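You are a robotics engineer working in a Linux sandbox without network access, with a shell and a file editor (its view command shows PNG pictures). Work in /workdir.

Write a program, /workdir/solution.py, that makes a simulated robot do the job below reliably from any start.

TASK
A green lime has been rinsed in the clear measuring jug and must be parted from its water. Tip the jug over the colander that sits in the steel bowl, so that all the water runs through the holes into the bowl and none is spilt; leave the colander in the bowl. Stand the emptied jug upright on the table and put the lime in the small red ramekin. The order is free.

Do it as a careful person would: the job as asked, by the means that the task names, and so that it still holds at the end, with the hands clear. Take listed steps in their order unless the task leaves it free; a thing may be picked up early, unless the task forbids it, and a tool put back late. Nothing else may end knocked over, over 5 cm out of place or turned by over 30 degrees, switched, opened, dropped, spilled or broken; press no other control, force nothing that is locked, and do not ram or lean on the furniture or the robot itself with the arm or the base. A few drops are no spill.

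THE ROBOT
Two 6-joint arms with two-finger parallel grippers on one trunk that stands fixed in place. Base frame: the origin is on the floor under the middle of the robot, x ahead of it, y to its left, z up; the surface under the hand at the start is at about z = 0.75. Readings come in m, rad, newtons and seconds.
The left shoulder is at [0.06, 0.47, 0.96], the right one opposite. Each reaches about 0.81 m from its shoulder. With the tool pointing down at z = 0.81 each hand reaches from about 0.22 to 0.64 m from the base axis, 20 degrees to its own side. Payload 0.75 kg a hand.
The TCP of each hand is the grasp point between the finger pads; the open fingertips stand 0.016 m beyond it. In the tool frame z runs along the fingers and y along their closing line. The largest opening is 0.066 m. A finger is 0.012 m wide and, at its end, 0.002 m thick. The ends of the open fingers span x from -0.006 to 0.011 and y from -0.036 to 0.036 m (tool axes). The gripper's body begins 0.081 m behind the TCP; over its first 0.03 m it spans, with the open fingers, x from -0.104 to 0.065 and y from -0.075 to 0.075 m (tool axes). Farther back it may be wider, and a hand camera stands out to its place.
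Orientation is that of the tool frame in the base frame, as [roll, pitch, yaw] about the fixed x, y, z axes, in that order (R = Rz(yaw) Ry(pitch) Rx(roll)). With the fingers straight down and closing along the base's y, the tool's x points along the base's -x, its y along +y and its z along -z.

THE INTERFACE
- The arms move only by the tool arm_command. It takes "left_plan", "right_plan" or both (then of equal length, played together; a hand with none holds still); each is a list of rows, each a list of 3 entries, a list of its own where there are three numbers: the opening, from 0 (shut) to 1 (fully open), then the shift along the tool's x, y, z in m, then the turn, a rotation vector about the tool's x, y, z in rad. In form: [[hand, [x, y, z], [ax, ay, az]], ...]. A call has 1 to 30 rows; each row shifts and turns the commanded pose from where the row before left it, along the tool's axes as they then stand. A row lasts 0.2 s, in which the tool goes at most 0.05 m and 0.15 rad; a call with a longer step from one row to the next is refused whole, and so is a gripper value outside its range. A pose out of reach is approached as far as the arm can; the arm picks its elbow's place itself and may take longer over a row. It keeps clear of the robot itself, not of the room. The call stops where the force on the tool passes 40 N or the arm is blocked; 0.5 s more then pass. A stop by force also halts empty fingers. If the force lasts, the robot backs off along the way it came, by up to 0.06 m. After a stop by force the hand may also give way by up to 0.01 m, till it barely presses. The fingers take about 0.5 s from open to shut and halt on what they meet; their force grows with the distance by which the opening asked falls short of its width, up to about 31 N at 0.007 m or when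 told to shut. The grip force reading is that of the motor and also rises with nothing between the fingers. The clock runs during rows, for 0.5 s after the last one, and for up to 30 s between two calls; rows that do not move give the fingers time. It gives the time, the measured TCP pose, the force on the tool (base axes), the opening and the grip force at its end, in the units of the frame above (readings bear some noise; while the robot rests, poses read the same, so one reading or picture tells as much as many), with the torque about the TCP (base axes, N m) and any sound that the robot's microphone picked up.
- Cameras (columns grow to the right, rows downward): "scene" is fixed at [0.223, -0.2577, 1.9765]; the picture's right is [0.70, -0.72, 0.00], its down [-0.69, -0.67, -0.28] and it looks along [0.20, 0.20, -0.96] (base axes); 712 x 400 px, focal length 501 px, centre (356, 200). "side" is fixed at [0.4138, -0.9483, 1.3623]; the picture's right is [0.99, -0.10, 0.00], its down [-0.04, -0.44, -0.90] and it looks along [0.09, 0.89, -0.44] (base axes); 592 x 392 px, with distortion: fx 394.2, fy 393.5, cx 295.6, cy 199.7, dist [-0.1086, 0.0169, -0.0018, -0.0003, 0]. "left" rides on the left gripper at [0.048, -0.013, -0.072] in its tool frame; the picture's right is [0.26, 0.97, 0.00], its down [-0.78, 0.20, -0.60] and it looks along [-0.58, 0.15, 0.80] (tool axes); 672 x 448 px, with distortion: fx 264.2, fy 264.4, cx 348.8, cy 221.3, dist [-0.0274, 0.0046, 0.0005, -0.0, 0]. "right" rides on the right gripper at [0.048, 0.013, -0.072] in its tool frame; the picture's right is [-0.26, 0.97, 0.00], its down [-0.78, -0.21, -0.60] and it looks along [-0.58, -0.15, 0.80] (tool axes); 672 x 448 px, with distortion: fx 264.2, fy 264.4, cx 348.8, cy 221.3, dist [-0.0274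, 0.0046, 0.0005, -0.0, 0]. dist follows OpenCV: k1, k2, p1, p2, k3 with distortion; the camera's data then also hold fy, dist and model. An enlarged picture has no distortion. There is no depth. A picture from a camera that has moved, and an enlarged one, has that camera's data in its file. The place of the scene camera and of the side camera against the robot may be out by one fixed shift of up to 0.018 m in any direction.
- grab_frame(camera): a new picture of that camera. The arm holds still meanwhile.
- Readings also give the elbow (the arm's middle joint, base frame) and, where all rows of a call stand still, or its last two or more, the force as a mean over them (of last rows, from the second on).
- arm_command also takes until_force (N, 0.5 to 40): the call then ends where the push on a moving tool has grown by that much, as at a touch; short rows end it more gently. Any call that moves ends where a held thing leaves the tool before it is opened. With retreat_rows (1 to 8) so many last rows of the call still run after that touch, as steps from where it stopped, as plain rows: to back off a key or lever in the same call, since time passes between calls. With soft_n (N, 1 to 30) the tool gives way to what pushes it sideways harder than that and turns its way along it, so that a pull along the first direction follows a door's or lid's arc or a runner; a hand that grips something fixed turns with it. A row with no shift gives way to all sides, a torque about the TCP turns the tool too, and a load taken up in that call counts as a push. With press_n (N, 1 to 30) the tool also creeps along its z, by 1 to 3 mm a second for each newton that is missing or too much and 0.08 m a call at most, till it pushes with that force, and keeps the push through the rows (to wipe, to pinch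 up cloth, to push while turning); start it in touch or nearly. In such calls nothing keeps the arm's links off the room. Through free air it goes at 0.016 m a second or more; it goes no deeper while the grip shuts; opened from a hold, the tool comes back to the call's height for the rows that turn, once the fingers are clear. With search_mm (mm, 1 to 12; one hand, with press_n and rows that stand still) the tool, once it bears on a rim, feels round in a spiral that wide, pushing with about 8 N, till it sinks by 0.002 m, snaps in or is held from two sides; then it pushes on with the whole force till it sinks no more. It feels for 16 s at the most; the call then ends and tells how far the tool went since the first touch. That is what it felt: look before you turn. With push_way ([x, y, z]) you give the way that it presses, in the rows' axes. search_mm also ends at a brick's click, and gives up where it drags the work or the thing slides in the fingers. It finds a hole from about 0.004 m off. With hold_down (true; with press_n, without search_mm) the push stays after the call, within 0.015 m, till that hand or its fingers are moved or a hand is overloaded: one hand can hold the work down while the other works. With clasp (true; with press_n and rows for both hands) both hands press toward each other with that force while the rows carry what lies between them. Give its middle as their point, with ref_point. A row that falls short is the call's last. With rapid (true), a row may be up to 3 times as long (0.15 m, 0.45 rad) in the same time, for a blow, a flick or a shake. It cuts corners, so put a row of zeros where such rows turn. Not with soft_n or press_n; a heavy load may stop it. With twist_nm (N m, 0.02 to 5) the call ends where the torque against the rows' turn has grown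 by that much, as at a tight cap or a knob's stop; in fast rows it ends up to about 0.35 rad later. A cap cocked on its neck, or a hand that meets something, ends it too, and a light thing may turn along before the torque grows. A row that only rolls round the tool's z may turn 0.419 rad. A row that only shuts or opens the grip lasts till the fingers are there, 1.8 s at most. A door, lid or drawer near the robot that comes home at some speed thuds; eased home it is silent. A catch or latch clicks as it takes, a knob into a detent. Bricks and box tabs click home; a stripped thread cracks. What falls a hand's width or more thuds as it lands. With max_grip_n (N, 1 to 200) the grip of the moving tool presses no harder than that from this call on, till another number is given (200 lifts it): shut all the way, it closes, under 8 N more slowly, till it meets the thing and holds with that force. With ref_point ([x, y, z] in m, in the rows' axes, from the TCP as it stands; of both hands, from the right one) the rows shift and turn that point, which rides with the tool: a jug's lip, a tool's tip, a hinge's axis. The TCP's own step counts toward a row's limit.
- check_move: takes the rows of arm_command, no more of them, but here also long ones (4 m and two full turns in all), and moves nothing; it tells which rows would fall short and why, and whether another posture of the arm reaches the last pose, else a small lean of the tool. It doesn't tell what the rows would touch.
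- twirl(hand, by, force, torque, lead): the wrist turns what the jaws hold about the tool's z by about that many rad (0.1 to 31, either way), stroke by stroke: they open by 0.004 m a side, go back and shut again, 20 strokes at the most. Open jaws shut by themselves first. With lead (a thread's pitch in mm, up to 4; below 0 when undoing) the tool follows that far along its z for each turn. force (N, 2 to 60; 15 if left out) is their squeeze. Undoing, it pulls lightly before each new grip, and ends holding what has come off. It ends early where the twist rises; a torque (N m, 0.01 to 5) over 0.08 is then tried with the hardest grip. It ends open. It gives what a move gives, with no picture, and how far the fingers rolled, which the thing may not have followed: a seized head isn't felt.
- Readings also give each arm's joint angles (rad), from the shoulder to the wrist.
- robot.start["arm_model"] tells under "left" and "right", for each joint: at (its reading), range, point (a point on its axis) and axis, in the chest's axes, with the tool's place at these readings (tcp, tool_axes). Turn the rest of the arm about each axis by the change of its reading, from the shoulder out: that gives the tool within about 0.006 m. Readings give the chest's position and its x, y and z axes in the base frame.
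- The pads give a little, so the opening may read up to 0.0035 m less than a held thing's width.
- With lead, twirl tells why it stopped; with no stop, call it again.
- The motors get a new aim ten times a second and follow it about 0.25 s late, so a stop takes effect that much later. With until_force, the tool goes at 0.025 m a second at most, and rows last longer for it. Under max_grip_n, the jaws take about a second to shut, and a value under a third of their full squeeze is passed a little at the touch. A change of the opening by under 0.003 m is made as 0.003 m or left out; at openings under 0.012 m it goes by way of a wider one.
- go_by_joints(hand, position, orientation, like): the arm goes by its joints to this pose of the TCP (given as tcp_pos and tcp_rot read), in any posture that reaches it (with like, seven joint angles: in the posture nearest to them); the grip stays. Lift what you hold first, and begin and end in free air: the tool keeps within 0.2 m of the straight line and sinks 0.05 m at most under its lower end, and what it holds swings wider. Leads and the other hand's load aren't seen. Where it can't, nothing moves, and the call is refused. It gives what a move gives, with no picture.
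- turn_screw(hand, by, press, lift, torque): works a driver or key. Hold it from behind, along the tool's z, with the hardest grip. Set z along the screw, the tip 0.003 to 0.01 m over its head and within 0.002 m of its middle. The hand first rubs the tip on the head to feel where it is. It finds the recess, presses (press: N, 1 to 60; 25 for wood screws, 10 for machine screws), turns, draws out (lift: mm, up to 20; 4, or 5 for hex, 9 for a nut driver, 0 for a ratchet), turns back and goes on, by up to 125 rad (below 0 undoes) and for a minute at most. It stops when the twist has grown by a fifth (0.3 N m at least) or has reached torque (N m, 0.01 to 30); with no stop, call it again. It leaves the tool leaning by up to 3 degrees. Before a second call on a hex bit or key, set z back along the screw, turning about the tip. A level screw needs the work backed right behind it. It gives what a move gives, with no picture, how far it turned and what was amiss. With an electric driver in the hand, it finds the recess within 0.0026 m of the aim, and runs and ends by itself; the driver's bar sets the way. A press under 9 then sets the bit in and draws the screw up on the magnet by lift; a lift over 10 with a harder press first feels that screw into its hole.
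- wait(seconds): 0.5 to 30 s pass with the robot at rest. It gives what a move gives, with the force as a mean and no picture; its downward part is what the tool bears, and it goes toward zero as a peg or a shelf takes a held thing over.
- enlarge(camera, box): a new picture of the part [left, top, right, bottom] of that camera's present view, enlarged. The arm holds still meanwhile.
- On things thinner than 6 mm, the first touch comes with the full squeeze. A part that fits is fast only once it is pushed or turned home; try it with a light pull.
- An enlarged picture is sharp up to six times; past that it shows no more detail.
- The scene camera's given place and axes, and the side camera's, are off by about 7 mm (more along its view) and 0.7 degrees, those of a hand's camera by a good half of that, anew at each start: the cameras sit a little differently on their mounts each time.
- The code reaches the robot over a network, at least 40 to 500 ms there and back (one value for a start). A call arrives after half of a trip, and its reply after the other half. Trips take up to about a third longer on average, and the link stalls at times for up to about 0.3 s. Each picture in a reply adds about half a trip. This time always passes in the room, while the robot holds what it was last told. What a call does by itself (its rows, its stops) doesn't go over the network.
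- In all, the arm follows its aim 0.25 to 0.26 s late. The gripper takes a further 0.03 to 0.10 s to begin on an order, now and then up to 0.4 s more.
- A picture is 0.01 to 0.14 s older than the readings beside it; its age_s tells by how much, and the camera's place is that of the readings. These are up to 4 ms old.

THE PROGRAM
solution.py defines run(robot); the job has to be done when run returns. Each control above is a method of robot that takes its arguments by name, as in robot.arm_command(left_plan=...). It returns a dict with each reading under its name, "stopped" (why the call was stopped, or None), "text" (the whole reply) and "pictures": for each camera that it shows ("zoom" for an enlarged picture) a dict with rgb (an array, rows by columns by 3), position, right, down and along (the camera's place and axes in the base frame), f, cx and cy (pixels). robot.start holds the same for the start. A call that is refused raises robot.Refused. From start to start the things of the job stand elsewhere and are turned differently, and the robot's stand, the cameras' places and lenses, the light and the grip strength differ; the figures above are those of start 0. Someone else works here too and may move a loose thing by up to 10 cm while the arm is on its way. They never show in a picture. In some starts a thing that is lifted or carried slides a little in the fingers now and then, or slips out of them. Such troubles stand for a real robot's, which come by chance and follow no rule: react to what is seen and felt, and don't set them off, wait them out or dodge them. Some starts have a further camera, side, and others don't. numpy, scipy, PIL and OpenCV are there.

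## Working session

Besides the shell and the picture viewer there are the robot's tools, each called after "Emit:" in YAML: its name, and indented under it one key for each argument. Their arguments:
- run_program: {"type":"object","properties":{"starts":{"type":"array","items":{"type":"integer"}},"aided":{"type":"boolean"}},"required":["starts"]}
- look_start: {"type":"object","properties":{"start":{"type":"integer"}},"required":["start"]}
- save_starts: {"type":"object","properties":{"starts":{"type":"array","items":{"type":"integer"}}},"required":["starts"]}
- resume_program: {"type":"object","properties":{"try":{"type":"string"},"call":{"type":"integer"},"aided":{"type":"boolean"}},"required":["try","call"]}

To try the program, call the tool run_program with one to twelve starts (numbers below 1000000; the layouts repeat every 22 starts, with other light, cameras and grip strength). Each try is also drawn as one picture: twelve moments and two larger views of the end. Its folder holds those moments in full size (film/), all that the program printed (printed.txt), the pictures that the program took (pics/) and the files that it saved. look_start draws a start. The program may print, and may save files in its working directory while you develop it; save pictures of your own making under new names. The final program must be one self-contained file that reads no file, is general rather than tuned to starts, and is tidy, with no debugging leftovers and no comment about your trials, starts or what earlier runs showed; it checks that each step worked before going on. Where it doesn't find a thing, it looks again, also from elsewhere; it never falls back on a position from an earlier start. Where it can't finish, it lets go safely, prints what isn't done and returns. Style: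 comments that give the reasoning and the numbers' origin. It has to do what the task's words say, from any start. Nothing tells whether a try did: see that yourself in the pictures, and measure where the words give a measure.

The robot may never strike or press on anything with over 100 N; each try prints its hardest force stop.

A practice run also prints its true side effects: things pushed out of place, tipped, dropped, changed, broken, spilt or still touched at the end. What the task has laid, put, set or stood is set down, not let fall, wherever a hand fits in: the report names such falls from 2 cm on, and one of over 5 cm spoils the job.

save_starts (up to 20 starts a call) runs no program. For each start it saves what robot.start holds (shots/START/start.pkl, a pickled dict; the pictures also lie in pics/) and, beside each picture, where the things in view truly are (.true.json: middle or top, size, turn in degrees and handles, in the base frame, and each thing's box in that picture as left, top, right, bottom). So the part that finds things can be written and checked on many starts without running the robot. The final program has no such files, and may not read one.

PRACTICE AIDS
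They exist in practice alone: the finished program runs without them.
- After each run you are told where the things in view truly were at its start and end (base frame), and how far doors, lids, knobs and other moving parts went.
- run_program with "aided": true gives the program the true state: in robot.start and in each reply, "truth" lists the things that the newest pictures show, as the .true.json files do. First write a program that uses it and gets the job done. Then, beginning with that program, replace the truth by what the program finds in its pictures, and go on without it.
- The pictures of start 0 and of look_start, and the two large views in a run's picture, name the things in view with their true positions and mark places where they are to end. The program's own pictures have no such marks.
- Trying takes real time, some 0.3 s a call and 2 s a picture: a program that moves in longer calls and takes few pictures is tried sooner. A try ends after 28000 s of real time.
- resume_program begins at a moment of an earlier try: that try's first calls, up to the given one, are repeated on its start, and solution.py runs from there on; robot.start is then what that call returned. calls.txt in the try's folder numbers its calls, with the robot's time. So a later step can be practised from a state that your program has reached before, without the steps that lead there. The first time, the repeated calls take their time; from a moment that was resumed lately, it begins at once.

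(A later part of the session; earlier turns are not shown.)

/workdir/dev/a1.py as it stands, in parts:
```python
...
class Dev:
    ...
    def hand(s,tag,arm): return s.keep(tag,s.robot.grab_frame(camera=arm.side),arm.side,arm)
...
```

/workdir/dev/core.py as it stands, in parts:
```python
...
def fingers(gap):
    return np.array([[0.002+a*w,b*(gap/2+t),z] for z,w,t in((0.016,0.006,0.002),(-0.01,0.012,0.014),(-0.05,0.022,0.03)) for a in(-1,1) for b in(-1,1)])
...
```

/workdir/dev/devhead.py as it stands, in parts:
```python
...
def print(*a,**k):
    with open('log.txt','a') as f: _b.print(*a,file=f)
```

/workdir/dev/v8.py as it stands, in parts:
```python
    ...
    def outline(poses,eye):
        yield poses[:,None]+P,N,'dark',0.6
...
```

Create /workdir/dev/final.py:
```python
"""Drain a lime through the colander, stand the jug back and put the lime in the ramekin.

The right hand pinches the jug's wall, tips water and lime into the colander and stands the jug
where it was. The left hand then carries the lime from the colander to the ramekin.

The overhead camera finds things to a few centimetres. The hand cameras then measure them against
the fingers, which cancels the error of the arms' own readings. A step that fails a check raises
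Setback: the hands get clear, and the step begins again with a fresh look.

Lengths are in m and angles in rad. A pose is (position, rotation matrix) in the base frame.
"""
import copy
from collections import namedtuple

import cv2
import numpy as np
from scipy.spatial.transform import Rotation

X, Y, Z = np.eye(3)

# Measured on the things themselves: heights above the floor, and radii from each thing's axis.
# The place of a vessel is the middle of its rim.
TABLE = 0.75
JUG_TOP, JUG_RIM, JUG_FOOT, JUG_SPOUT, JUG_HANDLE = 0.895, 0.06, 0.05, 0.0715, 0.1015
BOWL_TOP, BOWL_RIM, COLANDER_TOP = 0.875, 0.13, 0.887
RAMEKIN_TOP, RAMEKIN_RIM, RAMEKIN_INSIDE = 0.796, 0.0428, 0.0375
LIME_RADII = np.array([0.028, 0.0235, 0.0235])
LIME_ON_TABLE, LIME_IN_COLANDER = 0.776, 0.807  # its middle; jug and ramekin add only 2 to 4 mm
JUG_HEIGHT = JUG_TOP - TABLE

# Sections (radius, height) of what a hand has to keep off: the colander's inside, its handles
# and the table beyond; and the ramekin as a solid block.
BOWL_SECTION = np.array([[0, 0.782], [0.056, 0.782], [0.082, 0.807], [0.096, 0.826],
                         [0.105, 0.85], [0.109, COLANDER_TOP], [0.15, COLANDER_TOP],
                         [0.152, TABLE], [2, TABLE]]) - [0, BOWL_TOP]
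RAMEKIN_SECTION = np.array([[0, RAMEKIN_TOP], [0.045, RAMEKIN_TOP], [0.046, TABLE],
                            [2, TABLE]]) - [0, RAMEKIN_TOP]

FULL_GAP = 0.066  # of the fingers
FREE_HEIGHT = 0.96  # here the fingertips, or a held lime, pass 3 cm over the jug and the colander
ATTEMPTS = 4


class Setback(Exception):
    """A step did not work out."""


# ---------------------------------------------------------------------------------- geometry

# The tool's axes when it points along the base's x and closes along its y.
LEVEL = np.array([[0, 0, 1], [0, 1, 0], [-1, 0, 0]])


def rotation(vector):
    return Rotation.from_rotvec(vector).as_matrix()


def rotation_vector(matrix):
    return Rotation.from_matrix(matrix).as_rotvec()


def length(vector):
    return np.linalg.norm(vector, axis=-1)


def unit(vector):
    return vector / length(vector)[..., None]


def flat(vector):
    return vector[..., :3] * [1, 1, 0]


def heading(vector):
    return np.arctan2(vector[..., 1], vector[..., 0])


def aim(towards, pitch):
    """The tool's rotation when it points to this heading, by pitch below the level."""
    return Rotation.from_euler("ZY", [towards, pitch]).as_matrix() @ LEVEL


def circle(count):
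    angles = np.arange(count) * 2 * np.pi / count
    return np.stack([np.cos(angles), np.sin(angles), np.zeros(count)], -1)


def lattice(*ticks):
    return np.stack(np.meshgrid(*ticks), -1).reshape(-1, len(ticks))


def yawed(vectors, yaws):
    """The vectors turned about z, once for each of the yaws."""
    cos, sin = np.cos(yaws)[:, None], np.sin(yaws)[:, None]
    x, y, z = np.moveaxis(vectors, -1, 0)
    return np.stack(np.broadcast_arrays(cos * x - sin * y, sin * x + cos * y, z), -1)


def between(start, end, step, turn):
    """Evenly spaced poses after start up to end, at most step and turn apart."""
    shift, twist = end[0] - start[0], rotation_vector(start[1].T @ end[1])
    count = int(np.ceil(max(1, length(shift) / step, length(twist) / turn)))
    return [(start[0] + part * shift, start[1] @ rotation(part * twist))
            for part in np.arange(1, count + 1) / count]


def nearest(poses, pose):
    """The index of the most similar pose; a turn counts as the shift it makes 0.1 m out."""
    return int(np.argmin([length(p - pose[0]) + 0.1 * length(rotation_vector(R @ pose[1].T))
                          for p, R in poses]))


def clearance(points, place, section):
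    """How far the points are from a round thing with this section; negative inside it."""
    spot = np.stack([length(flat(points - place)), points[..., 2] - place[2]], -1)
    distance = np.inf
    for a, b in zip(section, section[1:]):
        part = np.clip((spot - a) @ (b - a) / length(b - a) ** 2, 0, 1)
        distance = np.minimum(distance, length(spot - a - part[..., None] * (b - a)))
    return np.where(spot[..., 1] < np.interp(spot[..., 0], *section.T), -distance, distance)


def finger_points(gap, side):
    """The corners of one wedge-shaped finger, in the tool frame, from its tip to its root."""
    return np.array([[0.003 + edge * (0.005 + 0.18 * back),
                      side * (gap / 2 + face * (0.002 + 0.45 * back)), 0.016 - back]
                     for back in (0, 0.026, 0.07) for edge in (-1, 1) for face in (0, 1)])


def hand_points(sign):
    """Points on the gripper's crossbar, camera, motor, neck and wrist, in the tool frame."""
    return np.vstack([lattice((-0.03, 0, 0.03), (-0.075, 0, 0.075), (-0.115, -0.098, -0.081)),
                      lattice((0.04, 0.066), (-sign * 0.003, -sign * 0.029), (-0.1, -0.07)),
                      lattice((-0.104, -0.06), (-0.022, 0.022), (-0.135, -0.095)),
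                      lattice((-0.03, 0.03), (-0.028, 0.028), (-0.17, -0.13)),
                      0.04 * circle(8) - 0.2 * Z])


# ------------------------------------------------------------------------------------ seeing
# Things are found by their outlines. An outline function gives, for each of many places and for
# the camera's position: points on the edge, the outward direction there, a feature that is higher
# inside than outside, and the step in that feature that makes a clear edge.

def bowl_outline(places, eye):
    yield places[:, None] + BOWL_RIM * circle(60), circle(60), "grey", 0.3


def ramekin_outline(places, eye):
    """The edge between the white inside and the red outside."""
    for feature, step in (("green", 0.2), ("grey", 0.4)):
        yield places[:, None] + RAMEKIN_RIM * circle(32), circle(32), feature, step


def lime_outline(places, eye):
    """The silhouette of a ball, or of an ellipsoid if the places include its long axis' yaw."""
    has_yaw = places.shape[1] > 3
    yaws = places[:, 3] if has_yaw else np.zeros(len(places))
    radii = LIME_RADII if has_yaw else LIME_RADII.mean()
    sight = yawed((eye - places[:, :3])[:, None], -yaws) / radii
    far, sight = length(sight)[..., None], unit(sight)
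    across = unit(np.cross(sight, Y + 0.5 * X))  # any direction that no camera looks along
    around = circle(42)[:, :1] * across + circle(42)[:, 1:2] * np.cross(sight, across)
    edge = (sight / far + np.sqrt(np.maximum(1 - far ** -2, 0)) * around) * radii
    edge, outward = places[:, None, :3] + yawed(edge, yaws), yawed(around, yaws)
    yield edge, outward, "green", 0.3
    yield edge[:, ::3], outward[:, ::3], "any", 0.5  # in the hand's shadow it has little colour


# Edges of the handle and the spout, as point and outward direction; the spout points along x.
JUG_MARKS = np.array(
    [[-r, side * 0.01, -0.012, 0, side, 0] for r in (0.07, 0.078, 0.086, 0.094) for side in (-1, 1)]
    + 2 * [[-JUG_HANDLE, 0, -0.02, -1, 0, 0], [JUG_SPOUT, 0, 0, 1, 0, 0]]
    + [[0.063, side * 0.015, 0, 0.8, side * 0.6, 0] for side in (-1, 1)])


def jug_outline(places, eye):
    """Rim and foot, and handle and spout if the places include the spout's yaw.

    Each layer of the clear wall greys the table a little. Where the camera sees the wall from
    outside (it flares by 0.069), the extra layer lies outside the rim's ellipse, not inside.
    """
    middle, out = places[:, None, :3], circle(48)
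    near = ((out - 0.069 * Z) * (eye - middle - JUG_RIM * out)).sum(-1, keepdims=True) > 0
    yield middle + JUG_RIM * out, np.where(near, -out, out), "grey", 0.2
    yield middle + JUG_FOOT * out[::2] - JUG_HEIGHT * Z, out[::2] * near[:, ::2], "grey", 0.2
    if places.shape[1] > 3:
        yaws = places[:, 3]
        yield middle + yawed(JUG_MARKS[:, :3], yaws), yawed(JUG_MARKS[:, 3:], yaws), "grey", 0.2


def full_jug_outline(places, eye):
    """The jug is faint from afar, so its water and the lime in it count as well."""
    yield from jug_outline(places, eye)
    level = places[:, None] + (LIME_ON_TABLE - JUG_TOP) * Z
    yield level + JUG_FOOT * circle(16), circle(16), "grey", 0.2
    yield level + LIME_RADII.mean() * circle(16), circle(16), "green", 0.2


def finger_outline(shifts, eye):
    """The edges of the open fingers that the hand's camera sees, in the tool frame."""
    for side in (-1, 1):
        back = np.linspace(0.002, 0.04, 7)[:, None]
        tip = np.array([0, side * FULL_GAP / 2, 0.016])
        ridge = tip + [0.0085, side * 0.002, 0] + back * [0.19, side * 0.45, -1]
        pad = np.vstack([tip - 0.002 * X + back * [-0.17, 0, -1],
                         tip + np.outer([0, 0.003, 0.0065], X)])
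        yield shifts[:, None] + ridge, X, "dark", 0.6
        yield shifts[:, None] + pad, -side * Y, "dark", 0.6


class View:
    """One picture as a pinhole camera. Its features are ratios of colours, which shade and
    exposure leave alone: steel, china and plastic are greyer than the table, the lime greener."""

    def __init__(self, picture):
        rgb, self.focal = picture["rgb"], picture["f"]
        self.middle = np.array([picture["cx"], picture["cy"]])
        self.eye = np.array(picture["position"], float)
        self.axes = np.array([picture[name] for name in ("right", "down", "along")], float)
        if picture.get("dist") is not None:
            lens = [[self.focal, 0, picture["cx"]], [0, picture["fy"], picture["cy"]], [0, 0, 1]]
            rgb = cv2.undistort(rgb, np.array(lens, float), np.array(picture["dist"], float))
        r, g, b = np.log(rgb.astype(np.float32) + 10).transpose(2, 0, 1)  # 10 calms the grain
        self.features = {"grey": b - r, "green": g - 0.7 * r - 0.3 * b, "dark": -g, "any": g}
        self.visible = np.ones(g.shape, np.float32)

    def placed(self, eye, axes):
        """The same picture with its camera at another place, or given in another frame."""
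        view = copy.copy(self)
        view.eye, view.axes, view.visible = eye, axes, np.ones_like(self.visible)
        return view

    def pixels(self, points):
        local = (points - self.eye) @ self.axes.T
        return self.middle + self.focal * local[..., :2] / np.maximum(local[..., 2:], 0.005)

    def hide(self, points):
        """Leave out what lies behind these points' hull, with a margin of 8 pixels."""
        hull = cv2.convexHull(self.pixels(points).astype(np.int32))
        cv2.fillConvexPoly(self.visible, hull, 0)
        cv2.polylines(self.visible, [hull], True, 0, 16)

    def scores(self, outline, places, width):
        """For each place, the share of the outline that shows an edge within this width."""
        distance = max((places[:, :3].mean(0) - self.eye) @ self.axes[2], 0.05)
        blur = max(0.5 * width * self.focal / distance, 0.7)
        images, scores = {}, []
        for batch in np.array_split(places, len(places) // 4000 + 1):
            votes = []
            for points, outward, feature, clear_step in outline(batch, self.eye):
                if feature not in images:
                    images[feature] = cv2.GaussianBlur(self.features[feature], (0, 0), blur)
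                sides = [self.pixels(points + way * width * outward).astype(np.float32)
                         for way in (-1, 1)]
                inner, outer = (cv2.remap(images[feature], uv, None, cv2.INTER_LINEAR)
                                for uv in sides)
                seen = np.minimum(*(cv2.remap(self.visible, uv, None, cv2.INTER_LINEAR)
                                    for uv in sides)) > 0.99
                step = abs(inner - outer) if feature == "any" else inner - outer
                votes.append(np.tanh(step / clear_step) * seen)
            scores.append(np.hstack(votes).mean(1))
        return np.concatenate(scores)

    def fit(self, outline, guess, reach, coarse, fine, avoid=(), lever=0.08):
        """The best place within reach of the guess, and its score, by ever finer grids.

        avoid lists (place, radius) to keep out of. A fourth coordinate is a yaw; lever is how
        far it moves the outline for each rad.
        """
        reach = np.array(reach, float)
        scale = np.array([1, 1, 1, lever])[:len(reach)]

        def grid(span, step):
            counts = np.ceil(span * scale / step - 1e-6)
            return lattice(*(np.arange(-n, n + 1) for n in counts)) * step / scale

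        step, places = coarse, guess + grid(reach, coarse)
        for place, radius in avoid:
            places = places[length(flat(places) - flat(place)) > radius]
        scores = self.scores(outline, places, 1.2 * step)
        while step > fine:
            peaks = []
            for _ in range(6 if step == coarse else 3):  # a blurred picture may rank them wrongly
                peaks.append(places[np.argmax(scores)])
                scores[np.abs((places - peaks[-1]) * scale).max(1) < 2.5 * step] = -1
            around = grid((reach > 0) * step / scale, step / 2)
            step, places = step / 2, np.vstack([peak + around for peak in peaks])
            scores = self.scores(outline, places, 1.2 * step)
        return places[np.argmax(scores)], scores.max()


# How to search for each thing: the height of its place, the radius of a close look at it, the
# grid's step, and a score between what the thing itself and what its surroundings reach.
Thing = namedtuple("Thing", "name outline height radius step enough")
BOWL = Thing("bowl", bowl_outline, BOWL_TOP, 0.19, 0.012, 0.25)
RAMEKIN = Thing("ramekin", ramekin_outline, RAMEKIN_TOP, 0.12, 0.005, 0.35)
JUG = Thing("jug", full_jug_outline, JUG_TOP, 0.17, 0.008, 0.3)
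LIME = Thing("lime", lime_outline, LIME_ON_TABLE, 0.12, 0.005, 0.36)
Sighting = namedtuple("Sighting", "place view")


def measure(view, name, outline, guess, reach, coarse, fine, enough):
    """The place of a thing that has to be there."""
    place, score = view.fit(outline, guess, reach, coarse, fine)
    if score < enough:
        raise Setback(f"the {name} is not where it was")
    return place


def lime_near(view, place, height, radius):
    """Where the lime lies within this radius of a place, or None."""
    lime, score = view.fit(lime_outline, flat(place) + height * Z, [radius, radius, 0],
                           0.005, 0.0025)
    return lime if score > 0.3 and length(flat(lime - place)) < radius else None


# ------------------------------------------------------------------------------------ moving

class Arm:
    """One arm with its camera. It is given poses in the base frame and makes up for its sag."""

    UPPER, FORE, HAND = 0.3058, 0.3, 0.1997  # shoulder to elbow to wrist to TCP, by the arm model
    REACH = 0.596  # shoulder to wrist: a centimetre short of the straight arm
    LAG = np.radians([0, 0.95, 0.5, 0, 0, 0])  # friction stops shoulder and elbow this much short

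    def __init__(self, robot, side):
        self.robot, self.side, self.reading = robot, side, robot.start
        self.sign = 1 if side == "left" else -1
        self.shoulder = robot.start["chest position"] + np.array([0.06, self.sign * 0.47, 0])
        self.goal = self.sent = self.pose()
        self.sense = np.zeros(6)  # the way that each joint last moved
        self.sag = np.zeros(6)  # what has to be added to a command, as shift and turn
        self.gap = FULL_GAP
        self.least_width = 0  # while a thing is held: fingers closer than this have lost it
        self.parked = False
        view = View(robot.start["pictures"][side])
        self.mount = np.array([0.048, -self.sign * 0.013, -0.072])
        self.mount_axes = view.axes @ self.goal[1]
        self.mount_error, self.mount_score = np.zeros(3), 0.5
        self.calibrate(view)

    def pose(self):
        angles = self.reading[self.side + "_tcp_rot"]
        return (np.array(self.reading[self.side + "_tcp_pos"]),
                Rotation.from_euler("xyz", angles).as_matrix())

    def width(self):
        return self.reading[self.side + "_grip_width"]

    def holding(self):
        return self.least_width > 0

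    def error(self):
        """The shift and the turn from where the tool is to where it should be."""
        p, R = self.pose()
        return np.r_[self.goal[0] - p, rotation_vector(self.goal[1] @ R.T)]

    def wrist(self, p, R):
        """The wrist's place as seen from the shoulder."""
        return p - self.HAND * R[..., 2] - self.shoulder

    def pulled_in(self, p, R, reach):
        """The position, moved level towards the shoulder till the wrist is within this reach."""
        wrist = self.wrist(p, R)
        too_far = length(flat(wrist)) - np.sqrt(np.maximum(reach ** 2 - wrist[..., 2] ** 2, 0))
        return p - np.maximum(too_far, 0)[..., None] * unit(flat(wrist))

    def joints(self, p, R):
        """Waist, shoulder, elbow and the three wrist angles of a pose, with the elbow up."""
        wrist = self.wrist(p, R)
        far = np.minimum(length(wrist), self.UPPER + self.FORE - 1e-4)
        rise = np.arctan2(wrist[..., 2], length(flat(wrist)))
        uneven = self.UPPER ** 2 - self.FORE ** 2
        upper = rise + np.arccos((far ** 2 + uneven) / (2 * self.UPPER * far))
        fore = rise - np.arccos((far ** 2 - uneven) / (2 * self.FORE * far))
        forearm = Rotation.from_euler("ZY", np.stack([heading(wrist), -fore], -1)).as_matrix()
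        M = np.swapaxes(forearm, -1, -2) @ R @ LEVEL.T
        return np.stack([heading(wrist), -upper, upper - fore,
                         np.arctan2(M[..., 1, 0], -M[..., 2, 0]),
                         np.arccos(np.clip(M[..., 0, 0], -1, 1)),
                         np.arctan2(M[..., 0, 1], M[..., 0, 2])], -1)

    def pose_of(self, q):
        upper, fore = Rotation.from_euler("ZY", [[q[0], q[1]], [q[0], q[1] + q[2]]]).as_matrix()
        R = fore @ Rotation.from_euler("XYX", q[3:]).as_matrix() @ LEVEL
        elbow = self.shoulder + self.UPPER * upper[:, 0]
        return elbow + self.FORE * fore[:, 0] + self.HAND * R[:, 2], R

    def command(self, steps, **options):
        """Play rows of (shift, turn) and check that a held thing is still there."""
        rows = [[self.gap / FULL_GAP, shift.tolist(), twist.tolist()] for shift, twist in steps]
        self.parked = False
        try:
            self.reading = self.robot.arm_command(**{self.side + "_plan": rows}, **options)
        except self.robot.Refused as why:
            raise Setback(f"a move was refused ({why})")
        for shift, twist in steps:
            self.sent = self.sent[0] + self.sent[1] @ shift, self.sent[1] @ rotation(twist)
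        if self.reading["stopped"]:
            self.goal = self.sent = self.pose()
        if self.holding() and self.width() < self.least_width:
            self.goal, self.least_width = self.pose(), 0
            raise Setback(f"the {self.side} hand lost what it held")
        return not self.reading["stopped"]

    def send(self, poses):
        """Command the poses, leading each by the friction's lag and the sag. False if stopped."""
        before, sent, steps = self.joints(*self.goal), self.sent, []
        for pose in poses:
            q = self.joints(*pose)
            change, before = (q - before)[1:3], q
            moves = abs(change) > 0.002
            if moves.any():  # a resting joint goes with the other, or their frictions would fight
                self.sense[1:3] = np.sign(np.where(moves, change, change[::-1]))
            p, R = self.pose_of(q + self.sense * self.LAG)
            p, R = p + self.sag[:3], rotation(self.sag[3:]) @ R
            for p, R in between(sent, (self.pulled_in(p, R, 0.603), R), 0.048, 0.145):
                steps.append(((p - sent[0]) @ sent[1], rotation_vector(sent[1].T @ R)))
                sent = p, R
        return all(self.command(steps[k:k + 30]) for k in range(0, len(steps), 30))

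    def follow(self, way, step=0.03, turn=0.12, learn=True):
        """Go through the poses, by this step and turn a row; learn the sag from the last one."""
        poses = [self.goal]
        for pose in way:
            poses += between(poses[-1], pose, step, turn)
        poses = poses[1:] + poses[-1:]  # a row at rest lets the arm catch up
        # In a nearly straight arm, friction alone can read as 40 N: one stop proves no obstacle.
        for _ in range(3):
            if self.send(poses):
                break
            poses = poses[min(nearest(poses, self.goal) + 1, len(poses) - 1):]
        else:
            raise Setback(f"the {self.side} arm is blocked")
        self.goal = poses[-1]
        if learn:
            most = np.repeat([0.025, 0.08], 3)  # more than this is contact, not sag
            self.sag = np.clip(self.sag + 0.8 * self.error(), -most, most)

    def go(self, p, R, **pace):
        self.follow([(p, R)], **pace)

    def swing(self, p, R, step=0.045):
        """Go by the joints, which keeps the wrist from flipping on a long way."""
        knots = [self.joints(*self.goal), self.joints(p, R)]
        a, b = knots
        if a[2] < 1 and b[2] > a[2] + 0.02 and b[1] < a[1]:
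            # Drawing a nearly straight arm in turns shoulder and elbow against each other, and
            # their frictions add up to a force stop. So the shoulder lifts first.
            bent = a + (b - a) * min(1, (1.05 - a[2]) / (b[2] - a[2]))
            lifted = (a + bent) / 2
            lifted[1:3] = bent[1] - 0.03, a[2]
            knots = [a, lifted, bent, b]
        way = []
        for a, b in zip(knots, knots[1:]):
            count = int(np.abs(b - a).max() / 0.1) + 1
            way += [self.pose_of(q) for q in np.linspace(a, b, count + 1)[1:]]
        self.follow(way, step=step, turn=0.14)

    def above(self, p, R, height):
        """A position on the way up from a pose, square to the closing line and within reach."""
        up = Z - R[..., 1] * R[..., 2, 1, None]
        return self.pulled_in(p + height * up / up[..., 2:], R, self.REACH)

    def rise(self):
        p, R = self.goal
        if p[2] < FREE_HEIGHT - 0.001:
            heights = np.linspace(0, FREE_HEIGHT - p[2], 7)[1:]
            self.follow([(self.above(p, R, height), R) for height in heights])

    def park(self):
        """Wait beside the work, where the arm hides nothing from the overhead camera."""
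        if not self.parked:
            self.rise()
            if not self.holding():
                self.gap = FULL_GAP
            self.swing(np.array([0.29, self.sign * 0.52, 1.12]), aim(self.sign * 0.2, np.pi / 2))
            self.parked = True

    def open(self, gap):
        self.gap, self.least_width = min(gap, FULL_GAP), 0
        self.command(np.zeros((3, 2, 3)))

    def close(self, least_width, **options):
        self.gap = 0
        self.command(np.zeros((4, 2, 3)), **options)
        if self.width() < least_width:
            raise Setback(f"the {self.side} hand closed on nothing")
        self.least_width = least_width

    def calibrate(self, view):
        """The camera sits some millimetres off its given place; the open fingers show how far."""
        error, score = view.placed(self.mount, self.mount_axes).fit(
            finger_outline, np.zeros(3), [0.012] * 3, 0.002, 0.0005)
        if score > self.mount_score:
            self.mount_error, self.mount_score = error, score

    def look(self):
        """A new picture from the hand's camera, without the fingers and what they hold."""
        view = View(self.robot.grab_frame(camera=self.side)["pictures"][self.side])
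        if self.width() > FULL_GAP - 0.002:
            self.calibrate(view)
        p, R = self.pose()
        view.eye = view.eye - R @ self.mount_error
        for side in (-1, 1):
            view.hide(p + finger_points(self.width(), side) @ R.T)
        if self.holding():
            view.hide(p + (0.005 * Z + LIME_RADII * circle(12)) @ R.T)
        return view

    def in_tool_frame(self, view):
        return view.placed(self.mount - self.mount_error, self.mount_axes)

    def viewpoint(self, target, R, distance, up, across=0.1):
        """The pose that shows the target at this distance, up and across from the picture's
        middle (in focal lengths). Above the middle, the fingers don't hide it."""
        right, down, along = self.mount_axes
        ray = unit(along - up * down + self.sign * across * right)
        p = target - R @ (self.mount + distance * ray)
        p[2] = max(p[2], FREE_HEIGHT)
        return self.pulled_in(p, R, self.REACH), R


# ---------------------------------------------------------------------------------- planning

class Pour:
    """A way to hold the jug and tip it over the colander.

    The jug is too wide for the fingers, so they pinch its wall: `around` from the handle, with
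    the hand at `pitch` and the TCP at `depth` below the rim. That side stays on top and dry.
    The water runs out at `sweep` to the right of the line from the shoulder to the bowl.
    """

    # Well past level, so that the last water and the lime come out.
    TILTS = np.radians([0, 15, 30, 45, 55, 62, 69, 76, 83, 90, 97, 105, 112, 120])
    OVER_BOWL = 3  # index of the tilt at which the jug arrives; a half-full one runs only at 55
    # How far the lip may be from the colander's middle, to spare the arm's reach. Once water
    # runs, that leaves half of the colander's radius for errors.
    LEEWAY = np.interp(TILTS, np.radians([30, 45, 55, 62, 76, 90]),
                       [1, 0.12, 0.075, 0.06, 0.05, 0.045])
    SKEW = np.radians(25)  # the rim's lowest point lies this far from the spout, away from the hand
    EASY_REACH = 0.57

    def __init__(self, arm, jug, yaw, bowl, around, pitch, sweep):
        self.arm, self.jug, self.yaw, self.bowl = arm, jug, yaw, bowl
        self.around, self.pitch, self.sweep = around, pitch, sweep
        # A deep pinch has more to spare if the jug slides. But flat fingers that slant across the
        # curved wall must not span too much of it, and the lime has to get past the hand.
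        self.depth = min(0.03, 0.015 * np.tan(pitch))
        while self.gate() < 2 * LIME_RADII[1] + 0.013 and self.depth > 0.015:
            self.depth -= 0.001

    @classmethod
    def best(cls, arm, jug, yaw, bowl):
        choices = lattice((40, 48, 56, 64), (45, 50, 55, 60, 65, 75), (80, 95, 110, 125))
        pour = min((cls(arm, jug, yaw, bowl, *angles) for angles in np.radians(choices)),
                   key=cls.cost)
        if max(length(arm.wrist(*pose)) for pose in [pour.grasp()] + pour.way()) > 0.605:
            raise Setback("the jug or the bowl is out of reach")
        return pour

    def pinch(self):
        """The tool's pose in the jug's frame: origin in the rim's middle, x towards the spout."""
        R = aim(np.pi / 2 + self.around, self.pitch)
        return (JUG_RIM - 0.003) * R[:, 1] - self.depth * Z, R

    def grasp(self):
        """The tool's pose when the jug stands at its place."""
        (p, R), standing = self.pinch(), rotation(self.yaw * Z)
        return self.jug + standing @ p, standing @ R

    def gate(self):
        """The room that the lime has between the rim's lowest point and the gripper's crossbar."""
        p, R = self.pinch()
        lowest = (JUG_RIM * rotation(self.SKEW * Z) @ X - p) @ R
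        return length(lowest - np.clip(lowest, [-0.03, -0.075, -0.115], [0.03, 0.075, -0.081]))

    def path(self):
        """For each tilt: the tool's position and rotation, and the spout's place."""
        p, R = self.pinch()
        spout = JUG_SPOUT * X
        flow = heading(self.bowl - self.arm.shoulder) - self.sweep
        arrived = np.minimum(self.TILTS / self.TILTS[self.OVER_BOWL], 1)
        swivel = (flow - self.SKEW - self.yaw + np.pi) % (2 * np.pi) - np.pi
        jug = (rotation(np.outer(self.yaw + arrived * swivel, Z))
               @ rotation(np.outer(self.TILTS, rotation(self.SKEW * Z) @ Y)))

        # The spout goes to 2 cm short of the colander's middle, since water and lime run on a
        # little. Jug and hand stay 2.5 cm above the colander, for the sag and a slide.
        start = flat(self.jug + rotation(self.yaw * Z) @ spout)
        end = flat(self.bowl) - 0.02 * rotation(flow * Z) @ X
        hull = np.vstack([JUG_RIM * circle(24), JUG_FOOT * circle(24) - JUG_HEIGHT * Z, spout,
                          lattice([-JUG_HANDLE], [0], [-0.015, -0.11]),
                          p + hand_points(self.arm.sign) @ R.T]) - spout
        height = COLANDER_TOP + 0.025 - (jug[:, 2] @ hull.T).min(1)
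        lips = start + np.outer(arrived, end - start) + np.outer(height, Z)

        to_tool, tool = jug @ (p - spout), jug @ R
        off = flat(self.arm.pulled_in(lips + to_tool, tool, self.EASY_REACH) - to_tool - self.bowl)
        off *= np.minimum(1, self.LEEWAY / length(off))[:, None]
        lips = flat(self.bowl) + off + np.outer(height, Z)
        return lips + to_tool, tool, lips

    def way(self):
        return list(zip(*self.path()[:2]))

    def cost(self):
        """Roughly the metres of safety that this way gives up."""
        p, R, lips = self.path()
        p, R = (np.concatenate([[first], rest]) for first, rest in zip(self.grasp(), (p, R)))
        q = self.arm.joints(p, R)
        wrist_trouble = (max(0.45 - q[:, 4].min(), 0) / 2  # a straight wrist has to flip
                         + max(q[:, 4].max() - 1.9, 0) + max(abs(q[:, [3, 5]]).max() - 2.7, 0))
        return (2 * max(length(self.arm.wrist(p, R)).max() - self.EASY_REACH, 0)
                + 0.4 * length(flat(lips - self.bowl))[self.OVER_BOWL + 2:].mean()
                + 0.5 * lips[-4, 2]  # the lime's fall, just past level
                + 0.2 * wrist_trouble - 0.7 * self.depth + 2 * max(0.06 - self.gate(), 0)
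                + 0.02 * abs(self.pitch - np.radians(65)))  # the camera sees the rim best there

    def measure_depth(self):
        """Update the depth from where the milky wall ends on the dark inner finger."""
        up = self.pinch()[1][2]
        angles = np.radians(np.arange(14, 36, 2))  # the stretch of rim in front of that finger
        rim = JUG_RIM * (np.outer(np.sin(angles), np.cross(up, Y))
                         + np.outer(np.cos(angles) - 0.98, Y))
        depths = np.arange(-0.012, 0.045, 0.001)
        scores = self.arm.in_tool_frame(self.arm.look()).scores(
            lambda places, eye: [(places[:, None] + rim, -up, "dark", 0.3)],
            np.outer(depths, up), 0.001)
        if scores.max() > 0.3:
            self.depth = depths[np.argmax(scores)]


def plan_reach(arm, target, held, gap, obstacles, preference, near=None):
    """The pose that brings the tool's point `held` to the target with the most room to spare.

    The hand is nearly as wide as the colander and the arm is short, so all leans and rolls are
    tried. preference gives a further cost for each rotation; near keeps within 0.3 rad of one.
    """
    towards = heading(target - arm.shoulder)
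    leans = np.vstack([np.zeros(3)] + [lean * circle(16) @ rotation(towards * Z).T
                                       for lean in np.radians(np.arange(7, 43, 7))])
    upright = [aim(towards + roll, np.pi / 2) for roll in np.radians(np.arange(-165, 166, 15))]
    R = (rotation(leans)[:, None] @ np.array(upright)).reshape(-1, 3, 3)
    p = target - R @ held
    q, stretch = arm.joints(p, R), length(arm.wrist(p, R))
    # Within the joints' ranges by a margin, and away from the straight wrist.
    possible = ((stretch < arm.REACH) & (q[:, 1] < -0.18) & (abs(q[:, 3]) < 2)
                & (q[:, 4] > 0.35) & (q[:, 4] < 2) & (abs(q[:, 5]) < 2.85))
    if near is not None:
        possible &= length(rotation_vector(R @ near.T)) < 0.3
    if not possible.any():
        raise Setback(f"the {arm.side} hand cannot reach there")
    p, R, q, stretch = p[possible], R[possible], q[possible], stretch[possible]

    def room(points):
        """The least clearance of these points of the tool on the way down, for each pose."""
        points = np.hstack([arm.above(p, R, height)[:, None] + points @ R.transpose(0, 2, 1)
                            for height in (0, 0.025, 0.05, 0.08, 0.11)])
        return points, np.min([clearance(points, *obstacle) for obstacle in obstacles], (0, 2))

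    body, body_room = room(hand_points(arm.sign))
    finger_room = room(np.vstack([finger_points(gap, side) for side in (-1, 1)]))[1]
    # The body also stays above small things on the table and off the robot's own platform.
    platform = np.hypot(np.maximum(body[..., 0] - 0.18, 0), np.maximum(body[..., 2] - 0.84, 0))
    body_room = np.minimum(body_room, np.minimum(body[..., 2] - 0.82, platform).min(1))
    cost = (np.maximum(0.02 - body_room, 0) + 2 * np.maximum(0.006 - body_room, 0)
            + 1.5 * np.maximum(0.005 - finger_room, 0) + 0.2 * np.maximum(stretch - 0.56, 0)
            + 0.001 * abs(q[:, 5]) + preference(R))
    return p[np.argmin(cost)], R[np.argmin(cost)]


def lean(R):
    return np.arccos(np.clip(-R[:, 2, 2], -1, 1))


# ----------------------------------------------------------------------------------- the job

class Job:
    def __init__(self, robot):
        self.robot = robot
        self.left, self.right = Arm(robot, "left"), Arm(robot, "right")
        self.pour = None  # how the jug is held
        self.tipped = False
        self.jug = None  # its last known place
        self.pick = None  # the pose in which the lime was taken
        self.bowl = None  # its place as the left hand saw it

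    def attempt(self, step):
        for _ in range(ATTEMPTS):
            try:
                self.clear()
                step()
                return True
            except Setback as why:
                print(f"Setback: {why}.")
        return False

    def clear(self):
        """Stand the jug down if it is held, and take both hands out of the way."""
        if self.right.holding():
            self.stand_jug()
        self.left.park()
        self.right.park()

    def let_go(self):
        """Lay a lime that is still held back where it came from."""
        arm = self.left
        if arm.holding():
            p, R = self.pick
            arm.swing(arm.above(p, R, FREE_HEIGHT - p[2]), R)
            arm.follow([(arm.above(p, R, height), R) for height in (0.08, 0.05, 0.025, 0.005)])
            arm.open(FULL_GAP)
            arm.park()

    # Finding things

    def zoom(self, view, place, radius):
        """An enlarged part of the overhead camera's view, around a place."""
        size = np.array(view.visible.shape[::-1])
        half = size / size[1] * radius * view.focal / ((place - view.eye) @ view.axes[2])
        middle = np.clip(view.pixels(place), 0, size)
        box = np.r_[np.maximum(middle - half, 0), np.minimum(middle + half, size)].astype(int)
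        return View(self.robot.enlarge(camera="scene", box=box.tolist())["pictures"]["zoom"])

    def overhead(self):
        return View(self.robot.grab_frame(camera="scene")["pictures"]["scene"])

    def lookouts(self):
        """Views of the table: from overhead, then from each hand, held high at two places."""
        yield self.overhead(), None
        for arm in (self.right, self.left):
            for y in (0.35, 0.1):
                arm.swing(np.array([0.25, arm.sign * y, 1.12]), aim(0, np.pi / 2))
                yield arm.look(), arm
            arm.park()

    def find(self, thing, avoid=()):
        """Search all that the arms can reach, and confirm each candidate by a close look."""
        for view, arm in self.lookouts():
            rejected = list(avoid)
            for _ in range(3):
                guess = view.fit(thing.outline, [0.5, 0, thing.height], [0.35, 0.55, 0],
                                 thing.step, 0.004, rejected)[0]
                # A hand's camera is close already, but reads degrees off, and so the height too.
                close = view if arm else self.zoom(view, guess, thing.radius)
                place, score = close.fit(thing.outline, guess, [0.024, 0.024, 0.024 if arm else 0],
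                                         0.006, 0.003)
                if score > thing.enough:
                    self.clear()
                    return Sighting(place, close)
                rejected.append((guess, 0.06))
        raise Setback(f"the {thing.name} is nowhere to be seen")

    def survey(self):
        bowl = self.find(BOWL)
        return bowl, self.find(RAMEKIN, [(bowl.place, BOWL_RIM + 0.02)])

    @staticmethod
    def look_down(arm, place):
        """A view of a place and 15 cm around it, from as steeply above as the arm easily gets."""
        for pitch in np.radians([90, 80, 70, 60, 50]):
            pose = arm.viewpoint(flat(place) + 0.84 * Z, aim(heading(place - arm.shoulder), pitch),
                                 0.28, 0.2)
            if length(arm.wrist(*pose)) < 0.56:
                break
        arm.swing(*pose)
        return arm.look()

    # The jug

    def drain(self):
        arm = self.right
        bowl, ramekin = self.survey()
        jug = self.find(JUG, [(bowl.place, BOWL_RIM + 0.03), (ramekin.place, 0.09)])
        yaw = jug.view.fit(jug_outline, [*jug.place, 0], [0.003, 0.003, 0, np.pi],
                           0.003, 0.0015)[0][3]
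        # The overhead camera may be 4 cm off, too much to aim the water by.
        aim_at = measure(self.look_down(arm, bowl.place), "bowl", bowl_outline, bowl.place,
                         [0.06, 0.06, 0.016], 0.008, 0.002, 0.25)
        self.jug = jug.place + flat(aim_at - bowl.place)
        self.pour = Pour.best(arm, self.jug, yaw, aim_at)
        if not self.look_into_jug() and self.tipped:
            return
        self.pour = Pour.best(arm, self.jug, yaw, aim_at)
        self.take_jug()
        self.tip_jug(bowl.place)
        self.stand_jug()
        if self.look_into_jug():
            raise Setback("the lime is still in the jug")

    def look_into_jug(self):
        """Check that the jug stands upright and note where. True if the lime is in it."""
        arm = self.right
        towards = heading(self.pour.grasp()[1][:, 2])
        arm.swing(*arm.viewpoint(self.jug, aim(towards, np.radians(80)), 0.21, 0.3))
        view = arm.look()
        self.jug = measure(view, "upright jug", jug_outline, self.jug, [0.06, 0.06, 0.012],
                           0.006, 0.0015, 0.25)
        return lime_near(view, self.jug, self.jug[2] - JUG_TOP + LIME_ON_TABLE, 0.05) is not None

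    def take_jug(self):
        arm, pour = self.right, self.pour
        p, R = pour.grasp()
        arm.go(p - 0.11 * R[:, 2], R)  # the last place that shows the whole rim
        pour.jug = measure(arm.look(), "jug", jug_outline, pour.jug, [0.021, 0.021, 0.012],
                           0.003, 0.0015, 0.15)
        p, R = pour.grasp()
        arm.go(p - 0.05 * R[:, 2], R)
        arm.go(p, R, step=0.02, learn=False)
        if length(arm.error()[:3]) > 0.012:
            raise Setback("a finger met the jug's rim")
        arm.close(0.001)  # the wall reads 2 mm or more
        arm.go(p + 0.03 * Z, R, step=0.015)
        self.check_hold()

    def check_hold(self):
        """The pads reach 16 mm past the TCP, so a hold 12 mm deep can still take a slide."""
        self.pour.measure_depth()
        if self.pour.depth < 0.012:
            raise Setback("the jug has slid too far down the fingers")

    def tip_jug(self, bowl_seen):
        arm, pour = self.right, self.pour
        way = pour.way()
        arm.follow(way[:1])
        arm.follow(way[1:pour.OVER_BOWL + 1], step=0.025, turn=0.08)
        self.check_hold()
        # Last chance before water runs. The arm leaves enough of the bowl in view from overhead.
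        bowl, score = self.zoom(self.overhead(), bowl_seen, 0.25).fit(
            bowl_outline, bowl_seen, [0.12, 0.12, 0], 0.006, 0.0015)
        if score > BOWL.enough and length(bowl - bowl_seen) > 0.015:
            raise Setback("the bowl has been moved")
        # At 12 degrees a second the colander drains as fast as it is filled. The break at 83
        # degrees is there to correct the sag before the lime rolls.
        way = pour.way()
        arm.follow(way[pour.OVER_BOWL + 1:9], step=0.02, turn=0.045)
        arm.follow(way[9:], step=0.02, turn=0.04)
        self.robot.wait(seconds=2)  # for the last drops
        self.tipped = True

    def stand_jug(self):
        """Bring the jug back from wherever it is and let go of it on the table."""
        arm, pour = self.right, self.pour
        way = pour.way()
        reached = nearest(way, arm.pose())
        if reached > 0:
            arm.follow(way[2:reached][::-1], turn=0.1)
            arm.swing(*way[0], step=0.035)
            pour.measure_depth()
        p, R = pour.grasp()
        if arm.goal[0][2] > p[2] + 0.045:
            arm.go(p + 0.045 * Z, R, step=0.025)
        arm.go(p + 0.03 * Z, R)
        # Friction hides the jug's weight in the force reading. But in small steps the free arm
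        # keeps within 2 mm of its goal, so a lag of 5 mm means that the table bears the jug.
        for height in np.arange(0.024, -0.03, -0.006):
            arm.go(p + height * Z, R, learn=False)
            if arm.error()[2] < -0.005:
                break
        arm.goal = arm.pose()[0], R
        arm.open(0.025)  # the jug settles on its foot while the fingers still guard it
        arm.open(FULL_GAP)
        arm.rise()
        self.jug = pour.jug

    # The lime

    def serve(self):
        bowl, ramekin = self.survey()
        if not self.left.holding():
            if self.lime_in(ramekin):
                return
            self.take_lime(bowl, ramekin)
        self.place_lime(bowl.place, ramekin.place)
        self.left.park()
        if not self.lime_in(self.survey()[1]):
            raise Setback("the lime is not in the ramekin")

    @staticmethod
    def lime_in(ramekin):
        return lime_near(ramekin.view, ramekin.place, LIME_ON_TABLE + 0.004, 0.025) is not None

    def take_lime(self, bowl, ramekin):
        arm, held = self.left, 0.005 * Z  # the pads' middle lies a little beyond the TCP
        view, lime = bowl.view, lime_near(bowl.view, bowl.place, LIME_IN_COLANDER, 0.08)
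        if lime is None:
            lime, view = self.find(LIME, [] if self.jug is None else [(self.jug, JUG_RIM + 0.02)])
        yaw = view.fit(lime_outline, [*lime, 0], [0.004, 0.004, 0, 1.5], 0.002, 0.001,
                       lever=0.008)[0][3]
        others = [(bowl.place - flat(lime), BOWL_SECTION),
                  (ramekin.place - flat(lime), RAMEKIN_SECTION)]
        height = lime[2]

        def across_the_lime(R):
            """Its long axis nearly fills the open fingers."""
            along = R[:, :, 1] @ rotation(yaw * Z) @ X
            span = 2 * np.hypot(LIME_RADII[1], 0.018 * along)
            return 2 * (span - 2 * LIME_RADII[1]) + 0.01 * lean(R)

        def plan(near=None):
            """The other things keep their places around the lime, wherever the hand sees it."""
            obstacles = [(place + lime - height * Z, section) for place, section in others]
            return plan_reach(arm, lime, held, FULL_GAP, obstacles, across_the_lime, near)

        def look_closely():
            return measure(arm.look(), "lime", lime_outline, [*lime, yaw], [0.024, 0.024, 0.018, 0],
                           0.003, 0.001, 0.2)[:3]

        lime = measure(self.look_down(arm, lime), "lime", lime_outline, lime, [0.12, 0.12, 0],
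                       0.005, 0.0025, 0.25)
        p, R = plan()
        arm.swing(arm.above(p, R, 0.14), R)
        arm.go(arm.above(p, R, 0.08), R)
        lime = look_closely()
        p, R = plan(near=R)
        arm.go(arm.above(p, R, 0.045), R)
        lime = look_closely()
        p = lime - R @ held
        arm.go(arm.above(p, R, 0.025), R)
        arm.go(p, R, step=0.015, learn=False)
        self.pick, self.bowl = (p, R), others[0][0] + lime - height * Z
        arm.close(0.035, max_grip_n=15)  # it reads 41 mm or more; 15 N hold it without a bruise
        arm.rise()

    def place_lime(self, bowl_seen, ramekin):
        arm = self.left
        gap = arm.width() + 0.008  # the pads give by 3.5 mm; the rest frees the lime
        # The wedge-shaped fingers go only as deep as they can open without jamming in the ramekin,
        # and at most till the lime is 8 mm above its bottom.
        sink = min((RAMEKIN_INSIDE - gap / 2 - 0.002) / 0.45 - 0.011, 0.008)

        def plan(held, bowl, near=None):
            return plan_reach(arm, ramekin - sink * Z, held, gap, [(bowl, BOWL_SECTION)],
                              lambda R: 0.04 * lean(R), near)

        R = plan(0.005 * Z, bowl_seen)[1]
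        arm.swing(*arm.viewpoint(ramekin, R, 0.24, 0.4, across=-0.5))  # beside the held lime
        view = arm.look()
        ramekin = measure(view, "ramekin", ramekin_outline, ramekin, [0.12, 0.12, 0],
                          0.004, 0.002, 0.25)
        ramekin = measure(view, "ramekin", ramekin_outline, ramekin, [0.016, 0.016, 0.02],
                          0.002, 0.001, 0.3)
        held, score = arm.in_tool_frame(view).fit(lime_outline, [0, 0, 0.005, 0],
                                                  [0.012, 0, 0.012, 1.5], 0.003, 0.001, lever=0.008)
        held = held[:3] if score > 0.3 else 0.005 * Z
        p, R = plan(held, self.bowl, near=R)
        for height in (0.11, 0.05):
            arm.go(arm.above(p, R, height), R)
            ramekin = measure(arm.look(), "ramekin", ramekin_outline, ramekin, [0.02, 0.02, 0.012],
                              0.002, 0.001, 0.3)
            p = ramekin - sink * Z - R @ held
        arm.go(arm.above(p, R, 0.025), R)
        arm.go(p, R, step=0.015, learn=False)
        arm.open(gap)
        if arm.width() < arm.gap - 0.003:  # wedged fingers would lift the ramekin with them
            arm.open(arm.width() - 0.003)
        arm.rise()


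def run(robot):
    job = Job(robot)
    steps = {"emptying the jug over the colander and standing it upright": job.drain,
             "putting the lime in the ramekin": job.serve,
             "taking the hands clear": job.let_go}
    undone = [name for name, step in steps.items() if not job.attempt(step)]
    print("Not done: " + "; ".join(undone) + "." if undone else "Done.")
```

```text
New file created successfully at /workdir/dev/final.py
```

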